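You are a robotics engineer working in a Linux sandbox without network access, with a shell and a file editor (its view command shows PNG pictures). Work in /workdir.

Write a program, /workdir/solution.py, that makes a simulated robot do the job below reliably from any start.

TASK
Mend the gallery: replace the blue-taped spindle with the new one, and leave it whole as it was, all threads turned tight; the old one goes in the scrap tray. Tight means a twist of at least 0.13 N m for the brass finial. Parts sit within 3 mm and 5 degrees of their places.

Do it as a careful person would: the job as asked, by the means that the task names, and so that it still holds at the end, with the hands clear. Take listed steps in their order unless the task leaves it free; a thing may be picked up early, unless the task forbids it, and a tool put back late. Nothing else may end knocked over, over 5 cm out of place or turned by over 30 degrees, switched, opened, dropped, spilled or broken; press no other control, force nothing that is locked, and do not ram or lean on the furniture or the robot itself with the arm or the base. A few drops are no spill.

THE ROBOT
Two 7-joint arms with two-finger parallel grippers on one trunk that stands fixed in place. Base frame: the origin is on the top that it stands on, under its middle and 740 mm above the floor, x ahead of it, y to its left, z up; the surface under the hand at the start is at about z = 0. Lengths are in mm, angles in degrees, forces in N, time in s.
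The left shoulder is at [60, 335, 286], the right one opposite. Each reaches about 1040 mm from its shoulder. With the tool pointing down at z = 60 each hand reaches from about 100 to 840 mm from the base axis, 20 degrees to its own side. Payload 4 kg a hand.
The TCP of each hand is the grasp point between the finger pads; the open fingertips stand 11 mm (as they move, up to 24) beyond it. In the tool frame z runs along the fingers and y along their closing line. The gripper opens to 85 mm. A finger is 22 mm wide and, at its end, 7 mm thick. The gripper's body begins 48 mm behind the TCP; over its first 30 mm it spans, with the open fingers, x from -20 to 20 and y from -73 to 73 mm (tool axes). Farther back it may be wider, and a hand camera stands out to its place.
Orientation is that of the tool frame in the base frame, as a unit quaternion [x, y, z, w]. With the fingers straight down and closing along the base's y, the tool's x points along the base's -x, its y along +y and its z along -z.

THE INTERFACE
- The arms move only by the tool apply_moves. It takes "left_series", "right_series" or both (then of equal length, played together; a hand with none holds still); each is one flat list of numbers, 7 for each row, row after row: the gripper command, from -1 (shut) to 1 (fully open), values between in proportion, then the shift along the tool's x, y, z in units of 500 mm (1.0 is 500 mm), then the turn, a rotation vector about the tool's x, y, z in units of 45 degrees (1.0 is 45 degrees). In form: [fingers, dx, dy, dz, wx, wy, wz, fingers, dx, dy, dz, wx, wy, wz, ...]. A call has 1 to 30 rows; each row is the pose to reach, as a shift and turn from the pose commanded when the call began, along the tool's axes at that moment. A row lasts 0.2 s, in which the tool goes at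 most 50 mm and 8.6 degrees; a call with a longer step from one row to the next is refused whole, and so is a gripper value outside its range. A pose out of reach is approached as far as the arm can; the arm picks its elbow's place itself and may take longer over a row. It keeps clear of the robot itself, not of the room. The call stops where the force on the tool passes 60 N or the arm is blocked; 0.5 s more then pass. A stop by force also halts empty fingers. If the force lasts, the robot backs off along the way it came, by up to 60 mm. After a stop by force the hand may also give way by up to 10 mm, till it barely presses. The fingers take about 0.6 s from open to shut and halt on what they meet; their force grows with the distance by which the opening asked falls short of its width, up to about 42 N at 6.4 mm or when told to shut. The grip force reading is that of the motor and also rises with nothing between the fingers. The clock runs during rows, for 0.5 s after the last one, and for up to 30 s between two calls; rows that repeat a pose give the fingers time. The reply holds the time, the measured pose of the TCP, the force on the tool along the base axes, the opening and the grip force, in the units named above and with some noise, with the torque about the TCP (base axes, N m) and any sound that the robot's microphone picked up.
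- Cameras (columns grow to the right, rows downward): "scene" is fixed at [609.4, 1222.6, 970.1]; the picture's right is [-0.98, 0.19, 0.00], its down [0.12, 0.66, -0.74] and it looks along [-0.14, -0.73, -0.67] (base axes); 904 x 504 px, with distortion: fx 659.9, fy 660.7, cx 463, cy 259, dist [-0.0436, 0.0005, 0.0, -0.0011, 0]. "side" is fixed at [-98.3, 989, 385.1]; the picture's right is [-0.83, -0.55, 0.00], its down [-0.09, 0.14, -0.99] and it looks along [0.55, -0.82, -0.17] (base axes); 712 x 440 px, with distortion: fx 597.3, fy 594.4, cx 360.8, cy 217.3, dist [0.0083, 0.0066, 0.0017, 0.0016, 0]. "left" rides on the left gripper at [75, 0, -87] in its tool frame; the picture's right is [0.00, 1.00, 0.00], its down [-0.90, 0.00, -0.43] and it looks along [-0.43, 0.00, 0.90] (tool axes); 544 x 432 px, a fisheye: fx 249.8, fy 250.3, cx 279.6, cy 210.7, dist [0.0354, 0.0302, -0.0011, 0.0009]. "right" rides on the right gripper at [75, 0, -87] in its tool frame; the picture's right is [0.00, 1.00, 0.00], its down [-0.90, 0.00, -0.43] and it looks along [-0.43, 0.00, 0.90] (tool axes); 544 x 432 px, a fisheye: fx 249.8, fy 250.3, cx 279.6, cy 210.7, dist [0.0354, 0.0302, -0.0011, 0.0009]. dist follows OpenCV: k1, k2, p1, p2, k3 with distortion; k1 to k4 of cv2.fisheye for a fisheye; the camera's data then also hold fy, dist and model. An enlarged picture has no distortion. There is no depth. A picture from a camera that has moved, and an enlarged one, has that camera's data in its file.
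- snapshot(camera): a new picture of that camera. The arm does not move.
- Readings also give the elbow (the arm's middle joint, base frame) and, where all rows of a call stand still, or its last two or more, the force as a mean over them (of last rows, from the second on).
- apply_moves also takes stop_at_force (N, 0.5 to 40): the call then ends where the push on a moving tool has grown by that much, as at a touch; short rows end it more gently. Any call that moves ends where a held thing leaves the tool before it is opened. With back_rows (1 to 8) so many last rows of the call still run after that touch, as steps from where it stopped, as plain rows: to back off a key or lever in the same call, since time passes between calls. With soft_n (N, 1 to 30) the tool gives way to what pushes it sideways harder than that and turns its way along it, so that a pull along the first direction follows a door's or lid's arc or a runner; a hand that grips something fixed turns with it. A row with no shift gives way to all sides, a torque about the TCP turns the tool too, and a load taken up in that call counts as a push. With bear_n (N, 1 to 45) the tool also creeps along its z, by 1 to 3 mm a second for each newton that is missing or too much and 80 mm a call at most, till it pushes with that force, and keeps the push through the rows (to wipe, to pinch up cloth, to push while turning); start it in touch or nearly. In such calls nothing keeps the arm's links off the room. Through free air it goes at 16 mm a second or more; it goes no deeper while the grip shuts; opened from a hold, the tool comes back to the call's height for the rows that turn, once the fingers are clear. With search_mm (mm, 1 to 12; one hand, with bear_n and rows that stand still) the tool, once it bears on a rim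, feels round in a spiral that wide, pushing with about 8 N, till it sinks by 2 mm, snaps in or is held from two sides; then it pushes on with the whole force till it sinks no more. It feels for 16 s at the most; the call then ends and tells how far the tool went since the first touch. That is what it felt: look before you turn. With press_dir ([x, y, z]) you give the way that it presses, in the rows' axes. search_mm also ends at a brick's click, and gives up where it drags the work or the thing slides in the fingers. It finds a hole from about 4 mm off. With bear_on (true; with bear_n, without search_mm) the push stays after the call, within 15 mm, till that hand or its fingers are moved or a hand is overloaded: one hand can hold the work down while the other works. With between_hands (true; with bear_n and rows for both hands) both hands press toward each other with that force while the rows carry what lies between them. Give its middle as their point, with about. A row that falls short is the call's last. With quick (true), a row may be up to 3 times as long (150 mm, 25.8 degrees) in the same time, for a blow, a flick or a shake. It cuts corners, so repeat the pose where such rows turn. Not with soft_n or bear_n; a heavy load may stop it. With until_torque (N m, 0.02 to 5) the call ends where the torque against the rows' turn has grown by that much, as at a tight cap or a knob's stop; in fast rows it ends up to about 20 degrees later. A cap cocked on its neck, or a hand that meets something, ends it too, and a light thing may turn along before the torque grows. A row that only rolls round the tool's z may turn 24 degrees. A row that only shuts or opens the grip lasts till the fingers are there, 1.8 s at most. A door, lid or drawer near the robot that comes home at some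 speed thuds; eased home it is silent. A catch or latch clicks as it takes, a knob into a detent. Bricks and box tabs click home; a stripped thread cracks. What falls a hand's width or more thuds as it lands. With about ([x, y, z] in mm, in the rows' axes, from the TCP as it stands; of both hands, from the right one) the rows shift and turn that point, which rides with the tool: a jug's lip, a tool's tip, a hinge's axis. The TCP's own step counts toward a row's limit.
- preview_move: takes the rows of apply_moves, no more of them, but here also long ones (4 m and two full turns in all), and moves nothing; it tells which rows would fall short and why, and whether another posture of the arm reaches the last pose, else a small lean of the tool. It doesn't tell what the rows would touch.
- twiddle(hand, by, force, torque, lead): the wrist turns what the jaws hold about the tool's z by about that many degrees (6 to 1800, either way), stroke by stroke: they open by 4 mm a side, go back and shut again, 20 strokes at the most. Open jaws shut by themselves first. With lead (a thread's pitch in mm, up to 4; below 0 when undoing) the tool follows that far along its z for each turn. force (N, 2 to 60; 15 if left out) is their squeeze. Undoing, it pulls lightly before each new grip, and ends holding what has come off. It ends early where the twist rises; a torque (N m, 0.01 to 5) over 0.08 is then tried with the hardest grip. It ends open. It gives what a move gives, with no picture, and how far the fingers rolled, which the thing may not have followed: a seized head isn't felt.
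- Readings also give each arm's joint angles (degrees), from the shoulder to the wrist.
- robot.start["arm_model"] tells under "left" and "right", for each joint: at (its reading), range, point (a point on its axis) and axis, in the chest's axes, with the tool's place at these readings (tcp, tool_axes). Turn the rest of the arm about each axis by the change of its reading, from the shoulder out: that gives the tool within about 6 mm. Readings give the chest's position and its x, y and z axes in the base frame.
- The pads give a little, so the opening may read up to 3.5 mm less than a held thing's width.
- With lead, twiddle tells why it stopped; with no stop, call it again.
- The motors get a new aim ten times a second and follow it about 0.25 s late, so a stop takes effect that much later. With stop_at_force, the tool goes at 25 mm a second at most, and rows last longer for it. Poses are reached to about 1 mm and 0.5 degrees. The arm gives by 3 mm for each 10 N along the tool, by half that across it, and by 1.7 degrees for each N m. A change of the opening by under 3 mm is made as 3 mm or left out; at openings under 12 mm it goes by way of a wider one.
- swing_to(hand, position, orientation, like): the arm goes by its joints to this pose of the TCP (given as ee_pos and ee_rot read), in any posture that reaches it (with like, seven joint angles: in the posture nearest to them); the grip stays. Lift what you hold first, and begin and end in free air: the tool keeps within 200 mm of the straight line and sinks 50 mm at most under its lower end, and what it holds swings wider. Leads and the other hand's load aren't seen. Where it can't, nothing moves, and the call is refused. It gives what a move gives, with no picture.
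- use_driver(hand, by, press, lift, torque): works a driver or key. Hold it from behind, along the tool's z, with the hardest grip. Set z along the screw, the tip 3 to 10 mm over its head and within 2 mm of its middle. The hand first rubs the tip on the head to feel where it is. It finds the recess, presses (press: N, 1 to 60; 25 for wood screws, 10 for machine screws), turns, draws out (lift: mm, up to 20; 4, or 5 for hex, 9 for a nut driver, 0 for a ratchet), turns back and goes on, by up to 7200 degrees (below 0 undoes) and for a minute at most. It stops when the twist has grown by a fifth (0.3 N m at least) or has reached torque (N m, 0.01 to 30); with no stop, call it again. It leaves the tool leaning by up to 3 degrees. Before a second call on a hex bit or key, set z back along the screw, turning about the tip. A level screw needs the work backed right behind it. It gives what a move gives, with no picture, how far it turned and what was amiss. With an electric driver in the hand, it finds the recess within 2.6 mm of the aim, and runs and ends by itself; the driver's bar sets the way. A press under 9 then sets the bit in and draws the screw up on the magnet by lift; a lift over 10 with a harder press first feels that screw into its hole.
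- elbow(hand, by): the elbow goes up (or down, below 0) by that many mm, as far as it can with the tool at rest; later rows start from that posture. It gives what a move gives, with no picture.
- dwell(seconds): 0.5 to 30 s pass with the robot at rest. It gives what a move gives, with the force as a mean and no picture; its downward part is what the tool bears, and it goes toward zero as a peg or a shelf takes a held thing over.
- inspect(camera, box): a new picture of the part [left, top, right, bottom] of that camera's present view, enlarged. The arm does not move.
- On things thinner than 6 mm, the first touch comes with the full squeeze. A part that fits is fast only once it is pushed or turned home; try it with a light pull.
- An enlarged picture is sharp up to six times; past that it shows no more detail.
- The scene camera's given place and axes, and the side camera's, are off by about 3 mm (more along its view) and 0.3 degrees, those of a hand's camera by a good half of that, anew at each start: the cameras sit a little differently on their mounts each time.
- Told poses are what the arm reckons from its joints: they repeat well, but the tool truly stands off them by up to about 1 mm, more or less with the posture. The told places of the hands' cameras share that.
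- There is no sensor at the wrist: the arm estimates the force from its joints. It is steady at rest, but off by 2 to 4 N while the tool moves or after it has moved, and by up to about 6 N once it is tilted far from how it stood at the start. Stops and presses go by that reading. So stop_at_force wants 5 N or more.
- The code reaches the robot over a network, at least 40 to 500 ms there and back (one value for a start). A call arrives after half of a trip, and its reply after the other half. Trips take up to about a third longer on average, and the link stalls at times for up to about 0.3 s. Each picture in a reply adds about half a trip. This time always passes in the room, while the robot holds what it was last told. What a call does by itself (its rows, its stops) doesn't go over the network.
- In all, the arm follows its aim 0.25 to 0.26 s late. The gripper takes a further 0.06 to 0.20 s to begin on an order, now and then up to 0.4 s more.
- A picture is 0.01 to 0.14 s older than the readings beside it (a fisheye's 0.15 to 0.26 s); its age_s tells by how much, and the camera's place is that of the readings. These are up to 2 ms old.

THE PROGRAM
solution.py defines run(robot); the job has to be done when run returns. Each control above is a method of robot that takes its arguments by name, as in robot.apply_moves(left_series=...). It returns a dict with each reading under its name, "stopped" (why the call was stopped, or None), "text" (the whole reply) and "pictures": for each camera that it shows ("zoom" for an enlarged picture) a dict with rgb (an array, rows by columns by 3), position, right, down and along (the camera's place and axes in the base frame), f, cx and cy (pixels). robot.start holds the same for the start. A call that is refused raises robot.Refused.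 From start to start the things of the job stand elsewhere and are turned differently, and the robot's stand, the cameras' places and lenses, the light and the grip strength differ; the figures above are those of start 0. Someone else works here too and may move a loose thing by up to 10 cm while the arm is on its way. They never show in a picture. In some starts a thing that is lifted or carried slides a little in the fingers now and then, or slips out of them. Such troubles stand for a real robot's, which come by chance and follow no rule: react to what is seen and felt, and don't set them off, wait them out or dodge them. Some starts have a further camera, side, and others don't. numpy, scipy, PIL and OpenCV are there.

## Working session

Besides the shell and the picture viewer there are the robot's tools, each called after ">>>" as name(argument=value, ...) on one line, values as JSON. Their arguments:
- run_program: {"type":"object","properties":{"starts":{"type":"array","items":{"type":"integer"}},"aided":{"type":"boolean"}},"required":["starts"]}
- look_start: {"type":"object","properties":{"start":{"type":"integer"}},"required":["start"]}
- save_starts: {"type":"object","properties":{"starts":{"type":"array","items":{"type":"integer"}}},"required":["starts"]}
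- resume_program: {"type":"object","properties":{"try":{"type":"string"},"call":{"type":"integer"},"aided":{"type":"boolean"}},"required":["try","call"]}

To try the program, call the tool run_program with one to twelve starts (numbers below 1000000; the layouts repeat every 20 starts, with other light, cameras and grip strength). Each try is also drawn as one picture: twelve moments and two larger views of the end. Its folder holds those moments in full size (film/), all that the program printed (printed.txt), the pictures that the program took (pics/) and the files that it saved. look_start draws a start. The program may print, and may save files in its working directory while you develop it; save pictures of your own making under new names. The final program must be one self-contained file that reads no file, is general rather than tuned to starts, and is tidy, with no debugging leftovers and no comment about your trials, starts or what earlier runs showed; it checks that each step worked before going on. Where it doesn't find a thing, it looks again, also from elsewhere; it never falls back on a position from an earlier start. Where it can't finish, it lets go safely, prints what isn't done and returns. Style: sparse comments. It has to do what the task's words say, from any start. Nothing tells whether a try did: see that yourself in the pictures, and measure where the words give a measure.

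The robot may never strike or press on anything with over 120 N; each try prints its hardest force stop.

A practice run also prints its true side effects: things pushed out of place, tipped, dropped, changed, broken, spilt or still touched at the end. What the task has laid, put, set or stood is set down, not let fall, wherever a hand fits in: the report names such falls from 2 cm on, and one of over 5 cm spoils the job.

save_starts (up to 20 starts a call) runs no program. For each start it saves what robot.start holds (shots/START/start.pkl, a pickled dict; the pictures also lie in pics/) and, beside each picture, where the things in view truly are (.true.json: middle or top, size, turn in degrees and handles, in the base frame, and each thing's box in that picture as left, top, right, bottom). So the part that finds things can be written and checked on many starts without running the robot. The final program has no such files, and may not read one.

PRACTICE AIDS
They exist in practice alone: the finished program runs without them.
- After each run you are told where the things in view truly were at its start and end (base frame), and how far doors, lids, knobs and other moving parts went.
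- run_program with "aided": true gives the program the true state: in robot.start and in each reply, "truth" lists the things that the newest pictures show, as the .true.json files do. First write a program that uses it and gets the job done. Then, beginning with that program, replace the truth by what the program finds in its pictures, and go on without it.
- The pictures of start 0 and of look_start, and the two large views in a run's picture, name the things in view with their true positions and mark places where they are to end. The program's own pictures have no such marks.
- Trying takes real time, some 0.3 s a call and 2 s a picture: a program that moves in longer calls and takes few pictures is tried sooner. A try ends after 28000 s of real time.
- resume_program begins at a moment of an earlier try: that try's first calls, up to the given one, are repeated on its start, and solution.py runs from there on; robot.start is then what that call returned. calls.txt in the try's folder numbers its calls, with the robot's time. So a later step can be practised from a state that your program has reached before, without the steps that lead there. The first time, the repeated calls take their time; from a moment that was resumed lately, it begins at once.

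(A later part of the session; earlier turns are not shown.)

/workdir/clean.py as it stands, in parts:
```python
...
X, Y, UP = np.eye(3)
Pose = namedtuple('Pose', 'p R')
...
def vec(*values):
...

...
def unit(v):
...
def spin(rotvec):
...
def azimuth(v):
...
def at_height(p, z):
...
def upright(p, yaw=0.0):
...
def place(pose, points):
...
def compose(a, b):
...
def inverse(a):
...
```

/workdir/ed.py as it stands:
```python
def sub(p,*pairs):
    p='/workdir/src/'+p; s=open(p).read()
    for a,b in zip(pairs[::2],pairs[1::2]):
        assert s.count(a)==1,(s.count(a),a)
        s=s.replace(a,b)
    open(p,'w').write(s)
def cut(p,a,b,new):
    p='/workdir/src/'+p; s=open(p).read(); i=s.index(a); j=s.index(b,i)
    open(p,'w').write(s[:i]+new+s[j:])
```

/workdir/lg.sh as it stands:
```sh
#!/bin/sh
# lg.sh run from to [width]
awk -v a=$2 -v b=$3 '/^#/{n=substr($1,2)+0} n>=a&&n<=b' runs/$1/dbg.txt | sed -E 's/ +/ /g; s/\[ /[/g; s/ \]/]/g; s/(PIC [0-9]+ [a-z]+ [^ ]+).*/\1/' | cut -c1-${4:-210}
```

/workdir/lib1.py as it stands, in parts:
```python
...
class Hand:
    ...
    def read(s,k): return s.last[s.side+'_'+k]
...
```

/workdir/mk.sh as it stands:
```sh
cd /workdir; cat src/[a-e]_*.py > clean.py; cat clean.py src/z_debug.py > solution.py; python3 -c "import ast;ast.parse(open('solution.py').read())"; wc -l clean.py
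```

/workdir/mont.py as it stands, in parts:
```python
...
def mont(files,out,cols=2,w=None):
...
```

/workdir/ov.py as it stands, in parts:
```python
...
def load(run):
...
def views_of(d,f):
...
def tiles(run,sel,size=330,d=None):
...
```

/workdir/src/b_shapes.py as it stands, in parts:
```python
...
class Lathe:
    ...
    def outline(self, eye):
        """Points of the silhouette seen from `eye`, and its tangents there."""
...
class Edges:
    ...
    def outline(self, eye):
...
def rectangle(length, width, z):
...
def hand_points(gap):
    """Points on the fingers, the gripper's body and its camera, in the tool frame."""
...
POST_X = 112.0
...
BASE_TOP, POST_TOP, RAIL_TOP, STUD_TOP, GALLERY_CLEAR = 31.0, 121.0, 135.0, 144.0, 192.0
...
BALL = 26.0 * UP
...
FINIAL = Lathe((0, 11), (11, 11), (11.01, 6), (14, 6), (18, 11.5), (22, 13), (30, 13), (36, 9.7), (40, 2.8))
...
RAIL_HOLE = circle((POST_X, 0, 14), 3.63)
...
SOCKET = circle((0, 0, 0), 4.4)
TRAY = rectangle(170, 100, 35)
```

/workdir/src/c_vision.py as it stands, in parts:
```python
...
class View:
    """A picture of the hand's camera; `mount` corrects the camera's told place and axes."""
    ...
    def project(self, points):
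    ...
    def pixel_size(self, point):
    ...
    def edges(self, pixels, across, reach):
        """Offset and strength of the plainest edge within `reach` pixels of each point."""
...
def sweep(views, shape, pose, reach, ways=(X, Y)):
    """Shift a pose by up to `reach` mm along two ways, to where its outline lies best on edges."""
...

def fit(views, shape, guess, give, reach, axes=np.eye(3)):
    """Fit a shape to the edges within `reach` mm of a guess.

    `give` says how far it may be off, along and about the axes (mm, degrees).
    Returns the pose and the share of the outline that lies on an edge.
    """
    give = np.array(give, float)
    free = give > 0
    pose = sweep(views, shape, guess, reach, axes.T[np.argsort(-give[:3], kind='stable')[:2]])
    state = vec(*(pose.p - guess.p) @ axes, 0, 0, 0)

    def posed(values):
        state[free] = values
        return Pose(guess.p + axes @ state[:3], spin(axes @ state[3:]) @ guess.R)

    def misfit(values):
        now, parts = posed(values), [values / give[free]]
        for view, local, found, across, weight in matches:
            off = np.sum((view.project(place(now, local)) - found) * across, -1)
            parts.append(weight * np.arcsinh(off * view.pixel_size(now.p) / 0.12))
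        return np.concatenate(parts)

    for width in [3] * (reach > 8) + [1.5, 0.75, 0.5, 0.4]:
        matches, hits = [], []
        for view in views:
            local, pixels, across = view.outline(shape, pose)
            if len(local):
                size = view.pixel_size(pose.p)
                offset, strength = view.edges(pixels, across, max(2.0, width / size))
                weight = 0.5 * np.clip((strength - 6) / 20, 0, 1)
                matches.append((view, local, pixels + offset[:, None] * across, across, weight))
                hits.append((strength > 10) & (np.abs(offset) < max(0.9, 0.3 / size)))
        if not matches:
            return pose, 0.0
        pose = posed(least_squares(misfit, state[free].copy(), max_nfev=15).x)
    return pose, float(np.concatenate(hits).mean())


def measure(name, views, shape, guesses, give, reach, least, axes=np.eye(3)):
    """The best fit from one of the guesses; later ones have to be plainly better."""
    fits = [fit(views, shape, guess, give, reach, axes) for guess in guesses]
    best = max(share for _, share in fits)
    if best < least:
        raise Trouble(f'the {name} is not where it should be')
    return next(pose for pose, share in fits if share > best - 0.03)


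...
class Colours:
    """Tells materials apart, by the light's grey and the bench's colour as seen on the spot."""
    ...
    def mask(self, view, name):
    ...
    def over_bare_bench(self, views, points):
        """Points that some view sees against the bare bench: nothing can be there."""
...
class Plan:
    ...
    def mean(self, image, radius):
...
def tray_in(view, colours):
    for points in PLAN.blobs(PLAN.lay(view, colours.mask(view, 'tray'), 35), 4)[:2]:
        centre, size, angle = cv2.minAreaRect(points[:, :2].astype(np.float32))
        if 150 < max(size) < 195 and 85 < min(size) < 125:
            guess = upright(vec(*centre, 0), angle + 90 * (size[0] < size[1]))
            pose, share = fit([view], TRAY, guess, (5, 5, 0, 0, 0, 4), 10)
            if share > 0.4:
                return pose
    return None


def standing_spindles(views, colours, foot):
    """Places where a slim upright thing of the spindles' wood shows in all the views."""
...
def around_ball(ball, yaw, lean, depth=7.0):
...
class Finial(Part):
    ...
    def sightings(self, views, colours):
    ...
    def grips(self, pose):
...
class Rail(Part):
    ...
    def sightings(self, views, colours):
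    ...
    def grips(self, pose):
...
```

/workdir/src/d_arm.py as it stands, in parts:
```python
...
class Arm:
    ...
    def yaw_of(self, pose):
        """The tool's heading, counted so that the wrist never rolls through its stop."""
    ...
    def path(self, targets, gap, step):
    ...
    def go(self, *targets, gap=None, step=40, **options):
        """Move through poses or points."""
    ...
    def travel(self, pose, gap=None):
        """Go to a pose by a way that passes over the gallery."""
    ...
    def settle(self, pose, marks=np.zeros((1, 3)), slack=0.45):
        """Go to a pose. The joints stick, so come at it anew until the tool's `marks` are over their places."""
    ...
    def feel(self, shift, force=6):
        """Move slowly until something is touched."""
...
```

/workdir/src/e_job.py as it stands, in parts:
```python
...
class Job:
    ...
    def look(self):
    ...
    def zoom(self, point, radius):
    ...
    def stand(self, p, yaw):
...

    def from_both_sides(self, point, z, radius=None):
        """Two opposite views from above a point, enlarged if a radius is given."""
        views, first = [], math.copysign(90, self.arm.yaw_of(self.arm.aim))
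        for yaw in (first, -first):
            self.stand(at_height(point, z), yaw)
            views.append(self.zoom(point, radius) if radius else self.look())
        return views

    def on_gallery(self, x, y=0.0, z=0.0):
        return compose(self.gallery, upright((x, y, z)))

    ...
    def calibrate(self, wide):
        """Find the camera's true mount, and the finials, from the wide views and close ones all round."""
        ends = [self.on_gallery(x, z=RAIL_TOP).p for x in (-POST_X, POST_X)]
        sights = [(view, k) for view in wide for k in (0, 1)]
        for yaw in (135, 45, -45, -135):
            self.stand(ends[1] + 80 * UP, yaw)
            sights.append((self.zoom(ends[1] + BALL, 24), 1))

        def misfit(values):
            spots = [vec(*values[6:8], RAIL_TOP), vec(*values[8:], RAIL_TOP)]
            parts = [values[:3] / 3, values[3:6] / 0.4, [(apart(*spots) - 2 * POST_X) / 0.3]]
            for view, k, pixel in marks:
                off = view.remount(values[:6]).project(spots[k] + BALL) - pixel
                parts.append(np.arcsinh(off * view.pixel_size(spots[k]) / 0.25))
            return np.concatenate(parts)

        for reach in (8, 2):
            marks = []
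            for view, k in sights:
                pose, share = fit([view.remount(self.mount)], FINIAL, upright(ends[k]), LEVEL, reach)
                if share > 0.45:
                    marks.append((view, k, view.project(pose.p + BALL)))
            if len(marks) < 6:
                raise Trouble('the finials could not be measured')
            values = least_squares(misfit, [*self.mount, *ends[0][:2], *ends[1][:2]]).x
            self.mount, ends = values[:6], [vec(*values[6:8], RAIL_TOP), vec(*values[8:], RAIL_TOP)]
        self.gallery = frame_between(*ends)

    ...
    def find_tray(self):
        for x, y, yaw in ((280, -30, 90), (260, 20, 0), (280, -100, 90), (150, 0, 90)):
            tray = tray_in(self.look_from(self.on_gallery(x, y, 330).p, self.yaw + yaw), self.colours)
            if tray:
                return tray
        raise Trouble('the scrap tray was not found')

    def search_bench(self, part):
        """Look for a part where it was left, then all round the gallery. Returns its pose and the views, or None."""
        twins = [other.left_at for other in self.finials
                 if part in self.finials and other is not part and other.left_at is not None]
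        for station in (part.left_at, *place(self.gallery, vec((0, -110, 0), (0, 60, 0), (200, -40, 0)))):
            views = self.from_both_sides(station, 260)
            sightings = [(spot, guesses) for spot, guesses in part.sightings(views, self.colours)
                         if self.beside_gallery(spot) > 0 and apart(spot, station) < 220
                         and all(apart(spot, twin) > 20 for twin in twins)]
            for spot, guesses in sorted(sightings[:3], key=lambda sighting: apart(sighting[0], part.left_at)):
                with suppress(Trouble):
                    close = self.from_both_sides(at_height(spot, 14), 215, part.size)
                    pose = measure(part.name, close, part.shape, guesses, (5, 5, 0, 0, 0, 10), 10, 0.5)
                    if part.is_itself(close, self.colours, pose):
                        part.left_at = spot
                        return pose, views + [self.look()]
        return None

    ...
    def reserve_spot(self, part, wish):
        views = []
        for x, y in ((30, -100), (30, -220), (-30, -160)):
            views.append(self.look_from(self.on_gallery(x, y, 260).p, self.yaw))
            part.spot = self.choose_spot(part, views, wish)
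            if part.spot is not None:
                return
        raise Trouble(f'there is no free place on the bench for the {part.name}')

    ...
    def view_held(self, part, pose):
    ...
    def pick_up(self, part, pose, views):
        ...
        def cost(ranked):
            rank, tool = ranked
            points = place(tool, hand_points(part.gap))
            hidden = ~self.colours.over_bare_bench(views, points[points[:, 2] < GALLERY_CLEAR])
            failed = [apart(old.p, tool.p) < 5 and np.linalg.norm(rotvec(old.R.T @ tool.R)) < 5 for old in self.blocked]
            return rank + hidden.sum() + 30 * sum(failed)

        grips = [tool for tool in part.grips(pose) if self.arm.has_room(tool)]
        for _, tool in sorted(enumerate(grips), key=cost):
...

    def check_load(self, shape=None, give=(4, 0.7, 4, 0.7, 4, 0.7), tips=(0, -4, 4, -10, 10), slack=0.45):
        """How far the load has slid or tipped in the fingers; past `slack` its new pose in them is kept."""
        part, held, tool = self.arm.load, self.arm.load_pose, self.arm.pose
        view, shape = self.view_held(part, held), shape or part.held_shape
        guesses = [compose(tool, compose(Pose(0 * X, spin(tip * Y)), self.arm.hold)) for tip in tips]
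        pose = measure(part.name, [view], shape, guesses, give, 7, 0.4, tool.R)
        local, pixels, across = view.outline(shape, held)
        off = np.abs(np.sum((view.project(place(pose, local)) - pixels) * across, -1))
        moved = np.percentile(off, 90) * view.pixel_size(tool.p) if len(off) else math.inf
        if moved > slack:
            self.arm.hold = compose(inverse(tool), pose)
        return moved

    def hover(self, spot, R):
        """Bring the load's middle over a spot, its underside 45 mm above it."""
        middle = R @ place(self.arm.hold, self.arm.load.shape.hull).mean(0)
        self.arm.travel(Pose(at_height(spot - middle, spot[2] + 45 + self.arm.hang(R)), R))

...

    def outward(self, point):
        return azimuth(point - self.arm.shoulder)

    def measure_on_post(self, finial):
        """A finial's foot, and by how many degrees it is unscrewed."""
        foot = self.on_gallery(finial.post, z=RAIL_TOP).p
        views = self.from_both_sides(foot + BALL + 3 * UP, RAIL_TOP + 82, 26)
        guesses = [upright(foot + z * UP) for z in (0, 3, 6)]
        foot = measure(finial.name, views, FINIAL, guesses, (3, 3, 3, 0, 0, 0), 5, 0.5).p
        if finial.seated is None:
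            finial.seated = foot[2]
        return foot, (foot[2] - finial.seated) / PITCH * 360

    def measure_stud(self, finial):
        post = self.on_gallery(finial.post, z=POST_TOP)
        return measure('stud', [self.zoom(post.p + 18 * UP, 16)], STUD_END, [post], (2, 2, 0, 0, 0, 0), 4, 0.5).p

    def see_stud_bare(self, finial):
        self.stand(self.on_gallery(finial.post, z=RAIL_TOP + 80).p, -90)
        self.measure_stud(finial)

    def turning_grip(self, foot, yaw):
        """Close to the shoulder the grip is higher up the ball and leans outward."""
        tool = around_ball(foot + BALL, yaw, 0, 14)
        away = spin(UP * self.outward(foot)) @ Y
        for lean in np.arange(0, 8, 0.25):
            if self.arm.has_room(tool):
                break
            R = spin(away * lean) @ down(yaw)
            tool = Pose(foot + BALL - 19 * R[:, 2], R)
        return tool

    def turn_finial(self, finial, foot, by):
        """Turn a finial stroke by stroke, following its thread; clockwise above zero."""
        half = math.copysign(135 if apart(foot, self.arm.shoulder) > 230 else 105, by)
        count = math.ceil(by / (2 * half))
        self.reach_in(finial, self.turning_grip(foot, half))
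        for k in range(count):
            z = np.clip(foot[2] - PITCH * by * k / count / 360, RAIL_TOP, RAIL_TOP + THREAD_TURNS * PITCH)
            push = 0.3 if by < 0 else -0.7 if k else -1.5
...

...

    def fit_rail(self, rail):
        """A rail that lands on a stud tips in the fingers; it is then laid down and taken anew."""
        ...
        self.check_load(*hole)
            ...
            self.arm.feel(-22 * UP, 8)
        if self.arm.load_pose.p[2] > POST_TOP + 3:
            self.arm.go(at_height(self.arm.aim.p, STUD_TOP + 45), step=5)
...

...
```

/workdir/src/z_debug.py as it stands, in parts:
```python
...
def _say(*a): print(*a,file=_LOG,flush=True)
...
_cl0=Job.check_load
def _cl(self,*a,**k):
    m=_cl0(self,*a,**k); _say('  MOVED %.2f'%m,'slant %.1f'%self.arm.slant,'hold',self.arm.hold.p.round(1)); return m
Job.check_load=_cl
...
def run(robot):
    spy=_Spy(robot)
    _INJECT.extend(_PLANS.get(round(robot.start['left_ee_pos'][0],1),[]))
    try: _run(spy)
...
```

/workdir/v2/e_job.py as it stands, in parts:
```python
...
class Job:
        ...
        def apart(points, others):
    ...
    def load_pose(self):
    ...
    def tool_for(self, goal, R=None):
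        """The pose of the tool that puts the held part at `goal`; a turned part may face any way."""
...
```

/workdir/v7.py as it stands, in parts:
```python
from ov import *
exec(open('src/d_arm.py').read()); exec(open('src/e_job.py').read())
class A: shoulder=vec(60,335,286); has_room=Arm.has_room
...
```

View /workdir/pics/m.png

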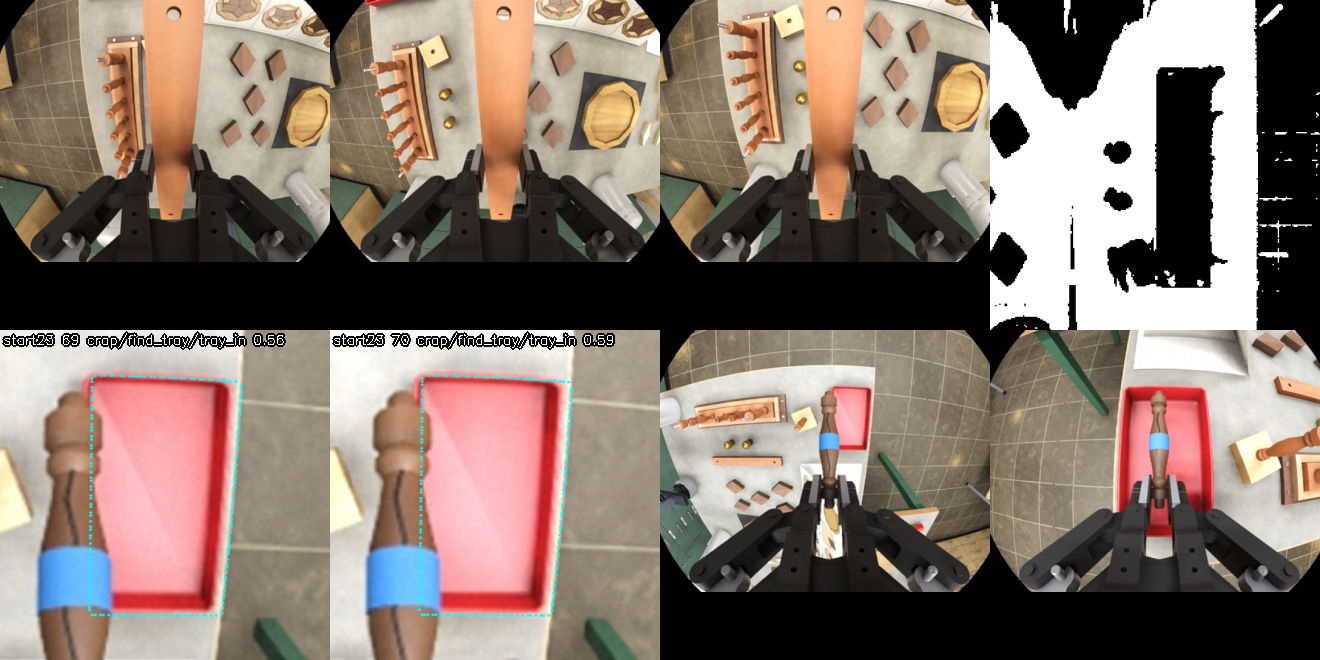

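```bash
cd /workdir && cat > t5.py <<'E'
from ov import *
d=load('021_start21')
C=Colours(View(d['pics'][0],np.zeros(6))); C.bench=d['bench']; C.grey=d['grey']
P=[p for p in d['pics'] if p['who']=='search_bench' and p['call'] in range(509,516)]
V=[View(p,d['mount']) for p in P[:2]]
print([ (p['call'],v.eye.round()) for p,v in zip(P,V)])
print([s[0] for s in Finial('f',0).sightings(V,C)])
ims=[]
for p,v in zip(P,V): ims+=[p['rgb'][:,:,::-1].copy(),cv2.cvtColor((C.mask(v,'brass')*255).astype(np.uint8),8)]
mont(ims,'pics/m.png',4,330)
E
python3 t5.py; ./lg.sh 021_start21 510 529 150 | grep -v "PIC" | awk '!/FIT/ || $NF>0.6' | head -20
```

```text
[(511, array([311., 265., 347.])), (513, array([315., 109., 347.]))]
[array([276., 122.,   0.]), array([542., 304.,   0.]), array([546., 388.,   0.]), array([568., 414.,   0.])]
#510 1233.0 search_bench [313.2 187.1 259.1] e [-0.8 -0.9 -0.9] yaw 90.1 [0.1 -0.1] F [1.1, 1.3, 1.3] Mz 0.22 w 85.2 0.1 j [8 2 -21 114 1 64 -120] 
#512 1239.0 search_bench [313.6 187.8 259.3] e [-0.4 -0.2 -0.7] yaw -90.2 [0.4 0.1] F [1.2, 1.6, -0.5] Mz 0.19 w 85.2 0.1 j [5 2 -25 114 1 64 60] 
#514 1241.2 search_bench [275.2 121.4 213.7] e [-0.8 -0.6 -1.3] yaw -90.2 [0.1 0.2] F [0.5, 0.4, 1.4] Mz 0.11 w 85.2 0.1 j [16 8 -32 118 5 55 40] 
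#516 1247.2 search_bench [276. 121.9 213.8] e [0. -0.1 -1.2] yaw 90.2 [0.4 0.1] F [2.0, 1.5, 0.7] Mz 0.18 w 85.2 0.2 j [33 6 -12 119 2 55 -136] 
#518 1251.0 search_bench [350.8 179.9 259.5] e [-0.1 -0.1 -0.5] yaw 90.1 [-0. 0.2] F [-0.3, 0.4, 1.0] Mz 0.3 w 85.2 0.1 j [23 6 -5 109 1 65 -118] 
#520 1257.0 search_bench [350.5 179.5 259.2] e [-0.4 -0.5 -0.8] yaw -90.0 [0.2 0.3] F [0.8, 1.3, 1.1] Mz 0.16 w 85.2 0.1 j [9 7 -20 109 3 64 59] 
#522 1259.2 search_bench [275.5 121.7 213.6] e [-0.5 -0.3 -1.4] yaw -89.8 [0.2 0.2] F [1.4, 1.5, 0.2] Mz 0.07 w 85.2 0.1 j [20 7 -26 119 4 55 41] 
#524 1265.2 search_bench [276. 122.2 214.2] e [0. 0.2 -0.8] yaw 90.2 [0.2 0.1] F [1.0, -0.1, 1.8] Mz 0.17 w 85.2 0.2 j [36 6 -9 119 1 55 -135] 
#526 1269.6 search_bench [349.5 350.1 259.7] e [-0. 0.1 -0.3] yaw 90.0 [0. 0.] F [0.0, 1.2, 1.4] Mz 0.16 w 85.2 0.1 j [10 1 15 115 0 64 -85] 
#528 1275.6 search_bench [349.5 349.7 260.1] e [-0. -0.3 0.1] yaw -90.2 [0.2 0.2] F [1.4, 1.0, 2.0] Mz 0.21 w 85.2 0.2 j [8 1 12 115 0 64 94] 
```

```bash
cd /workdir && grep "FIT.*search_bench FINIAL" runs/021_start21/dbg.txt | awk '{n++; if($NF>m){m=$NF; k=$2} ; if(n%13==1){u=$NF;i=$2}; if(n%13==0){print i,"upright",u,"best",k,m; m=0}}' | tr '\n' ';'; cat > t6.py <<'E'
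from ov import *
d=load('021_start21')
F=[i for i,f in enumerate(d['fits']) if f['who']=='search_bench' and f['shape']=='FINIAL'][::13]
print(F)
mont(tiles('021_start21',lambda i,f:i in F[1:5],d=d),'pics/m.png',4,330)
E
python3 t6.py
```

```text
207 upright 0.49 best 207 0.49;220 upright 0.45 best 220 0.45;233 upright 0.51 best 233 0.51;262 upright 0.47 best 262 0.47;275 upright 0.47 best 275 0.47;288 upright 0.55 best 288 0.55;304 upright 0.47 best 304 0.47;317 upright 0.46 best 317 0.46;330 upright 0.12 best 334 0.20;343 upright 0.08 best 344 0.13;362 upright 0.49 best 362 0.49;375 upright 0.46 best 375 0.46;388 upright 0.14 best 398 0.17;401 upright 0.03 best 402 0.10;420 upright 0.52 best 420 0.52;[207, 220, 233, 262, 275, 288, 304, 317, 330, 343, 362, 375, 388, 401, 420]
```

View /workdir/pics/m.png

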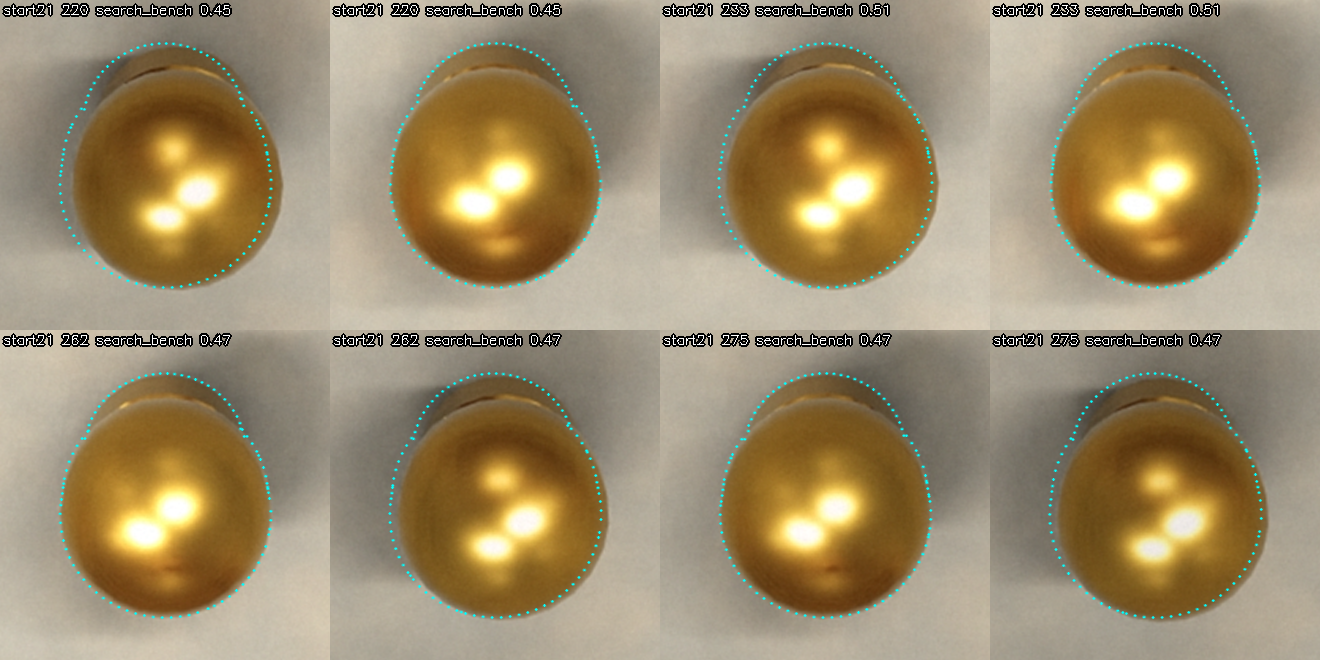

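```bash
cd /workdir && python3 - <<'E'
import sys; sys.path.insert(0,'/workdir')
from ed import *
cut('c_vision.py','def fit(','def measure(','''def fit(views, shape, guess, give, reach, axes=np.eye(3)):
    """Fit a shape to the edges within `reach` mm of a guess.

    `give` says how far it may be off, along and about the axes (mm, degrees). Several views may
    disagree a little. Returns the pose and the share of the outline that lies on an edge.
    """
    give = vec(*give, *[0.5 * (len(views) > 1)] * 2 * len(views))
    free = give > 0
    pose = sweep(views, shape, guess, reach, axes.T[np.argsort(-give[:3], kind='stable')[:2]])
    state = np.zeros(len(give))
    state[:3] = (pose.p - guess.p) @ axes
    slips = state[6:].reshape(-1, 2)

    def posed(values):
        state[free] = values
        return Pose(guess.p + axes @ state[:3], spin(axes @ state[3:6]) @ guess.R)

    def misfit(values):
        now, parts = posed(values), [values / give[free]]
        for view, slip, local, found, across, weight in matches:
            off = (view.project(place(now, local)) - found) * view.pixel_size(now.p) + slip
            parts.append(weight * np.arcsinh(np.sum(off * across, -1) / 0.12))
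        return np.concatenate(parts)

    for width in [3] * (len(views) > 1) + [1.5, 0.75, 0.5, 0.4]:
        matches, hits = [], []
        for view, slip in zip(views, slips):
            local, pixels, across = view.outline(shape, pose)
            if len(local):
                size = view.pixel_size(pose.p)
                pixels = pixels + slip / size
                offset, strength = view.edges(pixels, across, max(2.0, width / size))
                weight = 0.5 * np.clip((strength - 6) / 20, 0, 1)
                matches.append((view, slip, local, pixels + offset[:, None] * across, across, weight))
                hits.append((strength > 10) & (np.abs(offset) < max(0.9, 0.3 / size)))
        if not matches:
            return pose, 0.0
        pose = posed(least_squares(misfit, state[free].copy(), max_nfev=15).x)
    return pose, float(np.concatenate(hits).mean()) * (np.abs(slips).max() < 2)


''')
cut('c_vision.py','''            guess = upright(vec(*centre, 0), angle''','''    return None


def standing''','''            return upright(vec(*centre, 0), angle + 90 * (size[0] < size[1]))
''')
sub('c_vision.py','''        if 150 < max(size) < 195 and 85 < min(size) < 125:''','''        if 158 < max(size) < 190 and 90 < min(size) < 120:''')
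sub('b_shapes.py','''TRAY = rectangle(170, 100, 35)
''','')
cut('e_job.py','    def from_both_sides','    def on_gallery','''    def outward(self, point):
        return azimuth(point - self.arm.shoulder)

    def free_roll(self, point):
        """How far the hand may roll either way from facing outward; less where the shoulder is in the way."""
        return np.interp(apart(point, self.arm.shoulder), (140, 260), (55, 135))

    def from_both_sides(self, point, z, radius=None):
        """Two opposite views from above a point, enlarged if a radius is given."""
        views, outward = [], self.outward(point)
        first = math.copysign(min(self.free_roll(point), 80), self.arm.yaw_of(self.arm.aim) - outward)
        for roll in (first, -first):
            self.stand(at_height(point, z), outward + roll)
            views.append(self.zoom(point, radius) if radius else self.look())
        return views

''')
cut('e_job.py','    def check_load','    def hover','''    def check_load(self):
        """See whether the load has slid or tipped in the fingers, and if so keep its new pose in them."""
        part, held, tool = self.arm.load, self.arm.load_pose, self.arm.pose
        view = self.view_held(part, held)
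        guesses = [compose(tool, compose(Pose(0 * X, spin(tip * Y)), self.arm.hold)) for tip in (0, -4, 4, -10, 10)]
        pose = measure(part.name, [view], part.held_shape, guesses, (4, 0.5, 4, 0.1, 4, 0.3), 7, 0.4, tool.R)
        local, tangents = part.held_shape.outline(place(inverse(held), view.eye))
        across = unit(np.cross(place(held, local) - view.eye, tangents @ held.R.T))
        moved = np.abs(np.sum((place(pose, local) - place(held, local)) * across, -1))
        if np.percentile(moved, 90) > 0.5:
            self.arm.hold = compose(inverse(tool), pose)

''')
cut('e_job.py','    def fit_rail','        if self.arm.load_pose.p[2] > POST_TOP + 3','''    def hole_shift(self, rail):
        """How far along the held rail its far hole shows from where it should; tipping shifts it."""
        held = self.arm.load_pose
        pose = measure('rail', [self.view_held(rail, held)], RAIL_HOLE, [held], (3, 1, 0, 0, 0, 0), 5, 0.4, held.R)
        return (pose.p - held.p) @ held.R[:, 0]

    def fit_rail(self, rail):
        """A rail that lands on a stud tips in the fingers, and would jam if pushed on."""
        self.arm.travel(self.arm.tool_for(self.on_gallery(0, -90, STUD_TOP + 25)))
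        self.check_load()
        self.arm.go(self.arm.tool_for(self.on_gallery(0, 0, STUD_TOP + 25)))
        holes = place(self.arm.hold, np.outer((-POST_X, POST_X), X))
        self.arm.settle(self.arm.tool_for(self.on_gallery(0, 0, STUD_TOP + 4)), holes)
        before = self.hole_shift(rail)
        if abs(before) < 1.2 and not self.arm.feel(-10 * UP) and abs(self.hole_shift(rail) - before) < 0.9:
            self.arm.feel(-22 * UP, 8)
''')
sub('e_job.py','''    def outward(self, point):
        return azimuth(point - self.arm.shoulder)

    def measure_on_post''','''    def measure_on_post''',
'''        self.stand(self.on_gallery(finial.post, z=RAIL_TOP + 80).p, -90)
''','''        above = self.on_gallery(finial.post, z=RAIL_TOP + 80).p
        self.stand(above, self.outward(above))
''',
'''    def turning_grip(self, foot, yaw):
        """Close to the shoulder the grip is higher up the ball and leans outward."""
        tool = around_ball(foot + BALL, yaw, 0, 14)
        away = spin(UP * self.outward(foot)) @ Y
''','''    def turning_grip(self, foot, roll):
        """Close to the shoulder the grip is higher up the ball and leans outward."""
        yaw, away = self.outward(foot) + roll, spin(UP * self.outward(foot)) @ Y
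        tool = around_ball(foot + BALL, yaw, 0, 14)
''',
'''        half = math.copysign(135 if apart(foot, self.arm.shoulder) > 230 else 105, by)
''','''        half = math.copysign(self.free_roll(foot), by)
''',
'''            self.stand(ends[1] + 80 * UP, yaw)''','''            self.stand(ends[1] + 80 * UP, self.outward(ends[1]) + roll)''',
'''        for yaw in (135, 45, -45, -135):''','''        for roll in (135, 45, -45, -135):''',
'''((280, -30, 90), (260, 20, 0), (280, -100, 90), (150, 0, 90))''','''((215, -30, 90), (260, 60, 0), (280, -100, 90), (120, 0, 90))''',
'''((30, -100), (30, -220), (-30, -160))''','''((-20, -90), (-20, -240), (60, -165))''',
'''(5, 5, 0, 0, 0, 10), 10, 0.5)''','''(5, 5, 0, 0, 0, 10), 10, 0.55)''')
s=open('/workdir/src/z_debug.py').read()
s=s.replace("m=_cl0(self,*a,**k); _say('  MOVED %.2f'%m,","h=self.arm.hold; m=_cl0(self,*a,**k); _say('  MOVED',h is not self.arm.hold,h.p.round(1),")
open('/workdir/src/z_debug.py','w').write(s)
E
sh mk.sh
cat > t7.py <<'E'
from ov import *
for s in (21,23,25,27):
    d=load(f'021_start{s}')
    C=Colours(View(d['pics'][0],np.zeros(6))); C.bench=d['bench']; C.grey=d['grey']
    F=d['fits']; last=None; seen=0
    for i,f in enumerate(F):
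        if f['who']=='pick_up/take':
            g=[h for h in F[:i] if h['who']=='search_bench'][-13 if f['shape']=='FINIAL' else -1]
            V=views_of(d,g); sh=globals()[g['shape']]
            pose,share=fit(V,sh,Pose(*g['guess']),g['give'],g['reach'])
            n=g['pics'][0]; W=[View(d['pics'][k],d['mount']) for k in (n-2,n-1,n+2)]
            part=Finial('f',0) if sh is FINIAL else Rail('r')
            h=[int((~C.over_bare_bench(W,(lambda p:p[p[:,2]<192])(place(t,hand_points(part.gap))))).sum()) for t in part.grips(pose)]
            print(s,g['shape'],'%.2f->%.2f'%(g['share'],share),(pose.p-g['pose'][0]).round(1),(pose.p-f['pose'][0]).round(1),h)
    for i,f in enumerate(F):
        if f['who'].endswith('measure_on_posts') and f['share']>0.4 and seen<3 or f['who'].endswith('measure_on_post') and 0.45<f['share']<0.7:
            seen+=f['shape']=='RAIL'
            pose,share=fit(views_of(d,f),globals()[f['shape']],Pose(*f['guess']),f['give'],f['reach'])
            print('   ',f['shape'],f['guess'][0][2],'%.2f->%.2f'%(f['share'],share),f['pose'][0].round(1),pose.p.round(1))
E
python3 t7.py | cut -c1-170 | awk 'NR<60'
```

```text
1302 clean.py
21 RAIL 0.72->0.96 [ 0.2 -0.3  0. ] [0.1 0.2 0. ] [2, 0, 3]
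21 RAIL 0.96->0.96 [-0.   0.1  0. ] [0.2 0.5 0. ] [7, 8, 11]
21 RAIL 0.95->0.97 [ 0.2 -0.3  0. ] [-0.3 -0.1  0. ] [2, 5, 4]
21 RAIL 0.96->0.98 [0.2 0.2 0. ] [0.5 0.8 0. ] [3, 3, 4]
21 FINIAL 0.51->0.78 [ 0.4 -0.2  0. ] [0.8 0.3 0. ] [2, 3, 1, 5, 7, 6, 9, 3, 4, 3, 16, 11, 0, 15, 2, 7, 2, 18, 21, 1, 19]
21 FINIAL 0.52->0.71 [-0.5  0.1  0. ] [-0.6  0.6  0. ] [1, 0, 0, 0, 0, 0, 0, 0, 0, 2, 0, 0, 2, 0, 1, 0, 6, 0, 3, 1, 1]
    FINIAL 135.00000000000003 0.67->0.97 [461.6 290.6 135.1] [461.5 290.6 135.1]
    FINIAL 138.00000000000003 0.65->0.97 [461.8 290.7 135.2] [461.5 290.6 135.1]
    FINIAL 135.00000000000003 0.61->0.58 [238.3 288.7 140.4] [238.3 287.5 140.3]
    FINIAL 138.00000000000003 0.60->0.97 [238.3 288.9 140.7] [237.9 289.2 140.8]
    FINIAL 141.00000000000003 0.66->0.97 [238.2 289.2 141.2] [237.9 289.2 140.8]
    RAIL 121.00000000000003 0.93->0.94 [351.5 290.5 120.6] [351.1 290.3 120.6]
    RAIL 129.00000000000003 0.47->0.00 [346.9 292.5 127.5] [351.2 292.1 119.7]
    RAIL 121.0 0.93->0.94 [350.4 290.8 120.3] [350.4 290.8 120.6]
    FINIAL 138.0 0.63->0.99 [238.  290.9 141. ] [237.6 291.  141.1]
    FINIAL 141.0 0.62->0.99 [237.9 291.2 141.5] [237.6 291.  141.1]
23 RAIL 0.94->0.95 [-0.1  0.5  0. ] [-0.4  0.3  0. ] [2, 0, 2]
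23 RAIL 0.95->0.99 [-0.4  0.1  0. ] [-0.1  0.8  0. ] [2, 5, 3]
23 FINIAL 0.55->0.82 [-0.6  0.5  0. ] [-1.1  0.5  0. ] [0, 8, 1, 7, 6, 2, 8, 0, 4, 0, 10, 7, 0, 13, 0, 5, 0, 14, 18, 2, 19]
23 FINIAL 0.50->0.82 [ 0.4 -0.3  0. ] [-0.2  0.2  0. ] [0, 2, 0, 6, 7, 1, 5, 0, 5, 0, 15, 7, 0, 11, 1, 3, 0, 20, 21, 0, 17]
    RAIL 121.0 0.94->0.94 [351.  289.7 120.5] [351.  289.9 120.8]
    RAIL 129.0 0.52->0.00 [355.2 291.9 127.2] [351.  291.6 119.9]
    RAIL 121.0 0.93->0.93 [351.  289.6 120.5] [351.2 289.9 121.1]
25 RAIL 0.92->0.95 [-0.3 -0.1  0. ] [0.1 0.2 0. ] [3, 0, 4]
25 RAIL 0.97->0.98 [-0.2 -0.1  0. ] [-0.1  0.5  0. ] [2, 6, 3]
25 RAIL 0.95->0.98 [0.1 0.1 0. ] [ 0.1 -0.1  0. ] [3, 5, 8]
25 FINIAL 0.53->0.78 [-0.4  0.1  0. ] [-0.2  0.2  0. ] [0, 4, 1, 7, 7, 2, 6, 0, 3, 0, 10, 7, 2, 14, 0, 3, 0, 14, 20, 0, 18]
25 FINIAL 0.50->0.78 [ 0.5 -0.   0. ] [ 0.5 -0.3  0. ] [0, 2, 0, 6, 8, 0, 6, 0, 5, 0, 13, 7, 0, 10, 1, 3, 0, 20, 20, 0, 17]
    FINIAL 134.99999999999997 0.46->0.96 [411.9 287.9 136.9] [412.  289.2 140.8]
    RAIL 120.99999999999999 0.93->0.93 [298.1 290.4 120.1] [298.4 290.6 120.6]
    RAIL 128.99999999999997 0.50->0.00 [302.4 292.5 126.8] [298.3 292.4 119.6]
    RAIL 120.99999999999999 0.93->0.93 [298.5 289.5 120.2] [298.5 289.6 120.6]
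27 RAIL 0.84->0.92 [0.  0.3 0. ] [-0.9  0.7  0. ] [2, 1, 5]
27 FINIAL 0.52->0.74 [0.1 0.  0. ] [-0.7  0.9  0. ] [2, 3, 2, 5, 3, 2, 2, 3, 3, 1, 4, 11, 0, 6, 6, 0, 7, 4, 7, 1, 6]
27 FINIAL 0.53->0.79 [ 0.1 -0.3  0. ] [-0.7 -0.3  0. ] [0, 4, 1, 7, 10, 2, 7, 1, 4, 2, 12, 9, 0, 15, 2, 5, 2, 18, 22, 2, 18]
    RAIL 121.0 0.91->0.93 [299.4 390.  120.2] [299.8 390.2 120.9]
    RAIL 129.0 0.54->0.00 [303.6 392.  126.7] [299.8 392.  120. ]
    RAIL 121.0 0.93->0.93 [300.2 390.2 120.8] [300.3 390.1 121.1]
```

```bash
cd /workdir && python3 - <<'E'
import sys,pickle; sys.path.insert(0,'/workdir')
from ed import *
sub('e_job.py','''            points = place(tool, hand_points(part.gap))
            hidden = ~self.colours.over_bare_bench(views, points[points[:, 2] < GALLERY_CLEAR])
''','''            points = place(tool, hand_points(part.gap))
            points = points[points[:, 2] < GALLERY_CLEAR]
            x, y, z = np.abs(place(inverse(self.gallery), points)).T
            in_gallery = (x < 150) & (y < np.where(z < BASE_TOP + 5, 32, 18))
            hidden = ~self.colours.over_bare_bench(views, points)
''',
'''            return rank + hidden.sum() + 30 * sum(failed)''','''            return rank + 2 * max(hidden.sum() - 6, 0) + 30 * (in_gallery.sum() + sum(failed))''')
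E
cat > inj.py <<'E'
import pickle,re,sys
def plans(P):
    out={round(pickle.load(open(f'/workdir/shots/{s}/start.pkl','rb'))['left_ee_pos'][0],1):[dict(zip(('part','who','at','yaw','lean'),i)) for i in v] for s,v in P.items()}
    assert len(out)==len(P)
    s=open('/workdir/src/z_debug.py').read()
    s=s[:s.index('\n_PLANS=')]+'\n_PLANS='+repr(out)+'\n'
    open('/workdir/src/z_debug.py','w').write(s)
E
python3 -c "
from inj import plans
plans({0:[('old','scrap',(60,-40,250),90,55),('far','place_finial',(-20,-150,70),0,55)],
       3:[('new','fit_spare',(120,-20,291),90,0),('near','place_finial',(-100,-70,215),0,8)],
       4:[('rail','fit_rail',(10,-180,150),12,0),('far','place_finial',(60,-120,70),-90,-50)],
       6:[('new','fit_spare',(190,-130,125),0,25),('old','scrap',(200,40,200),90,55)]})"
sh mk.sh
```

```text
1305 clean.py
```

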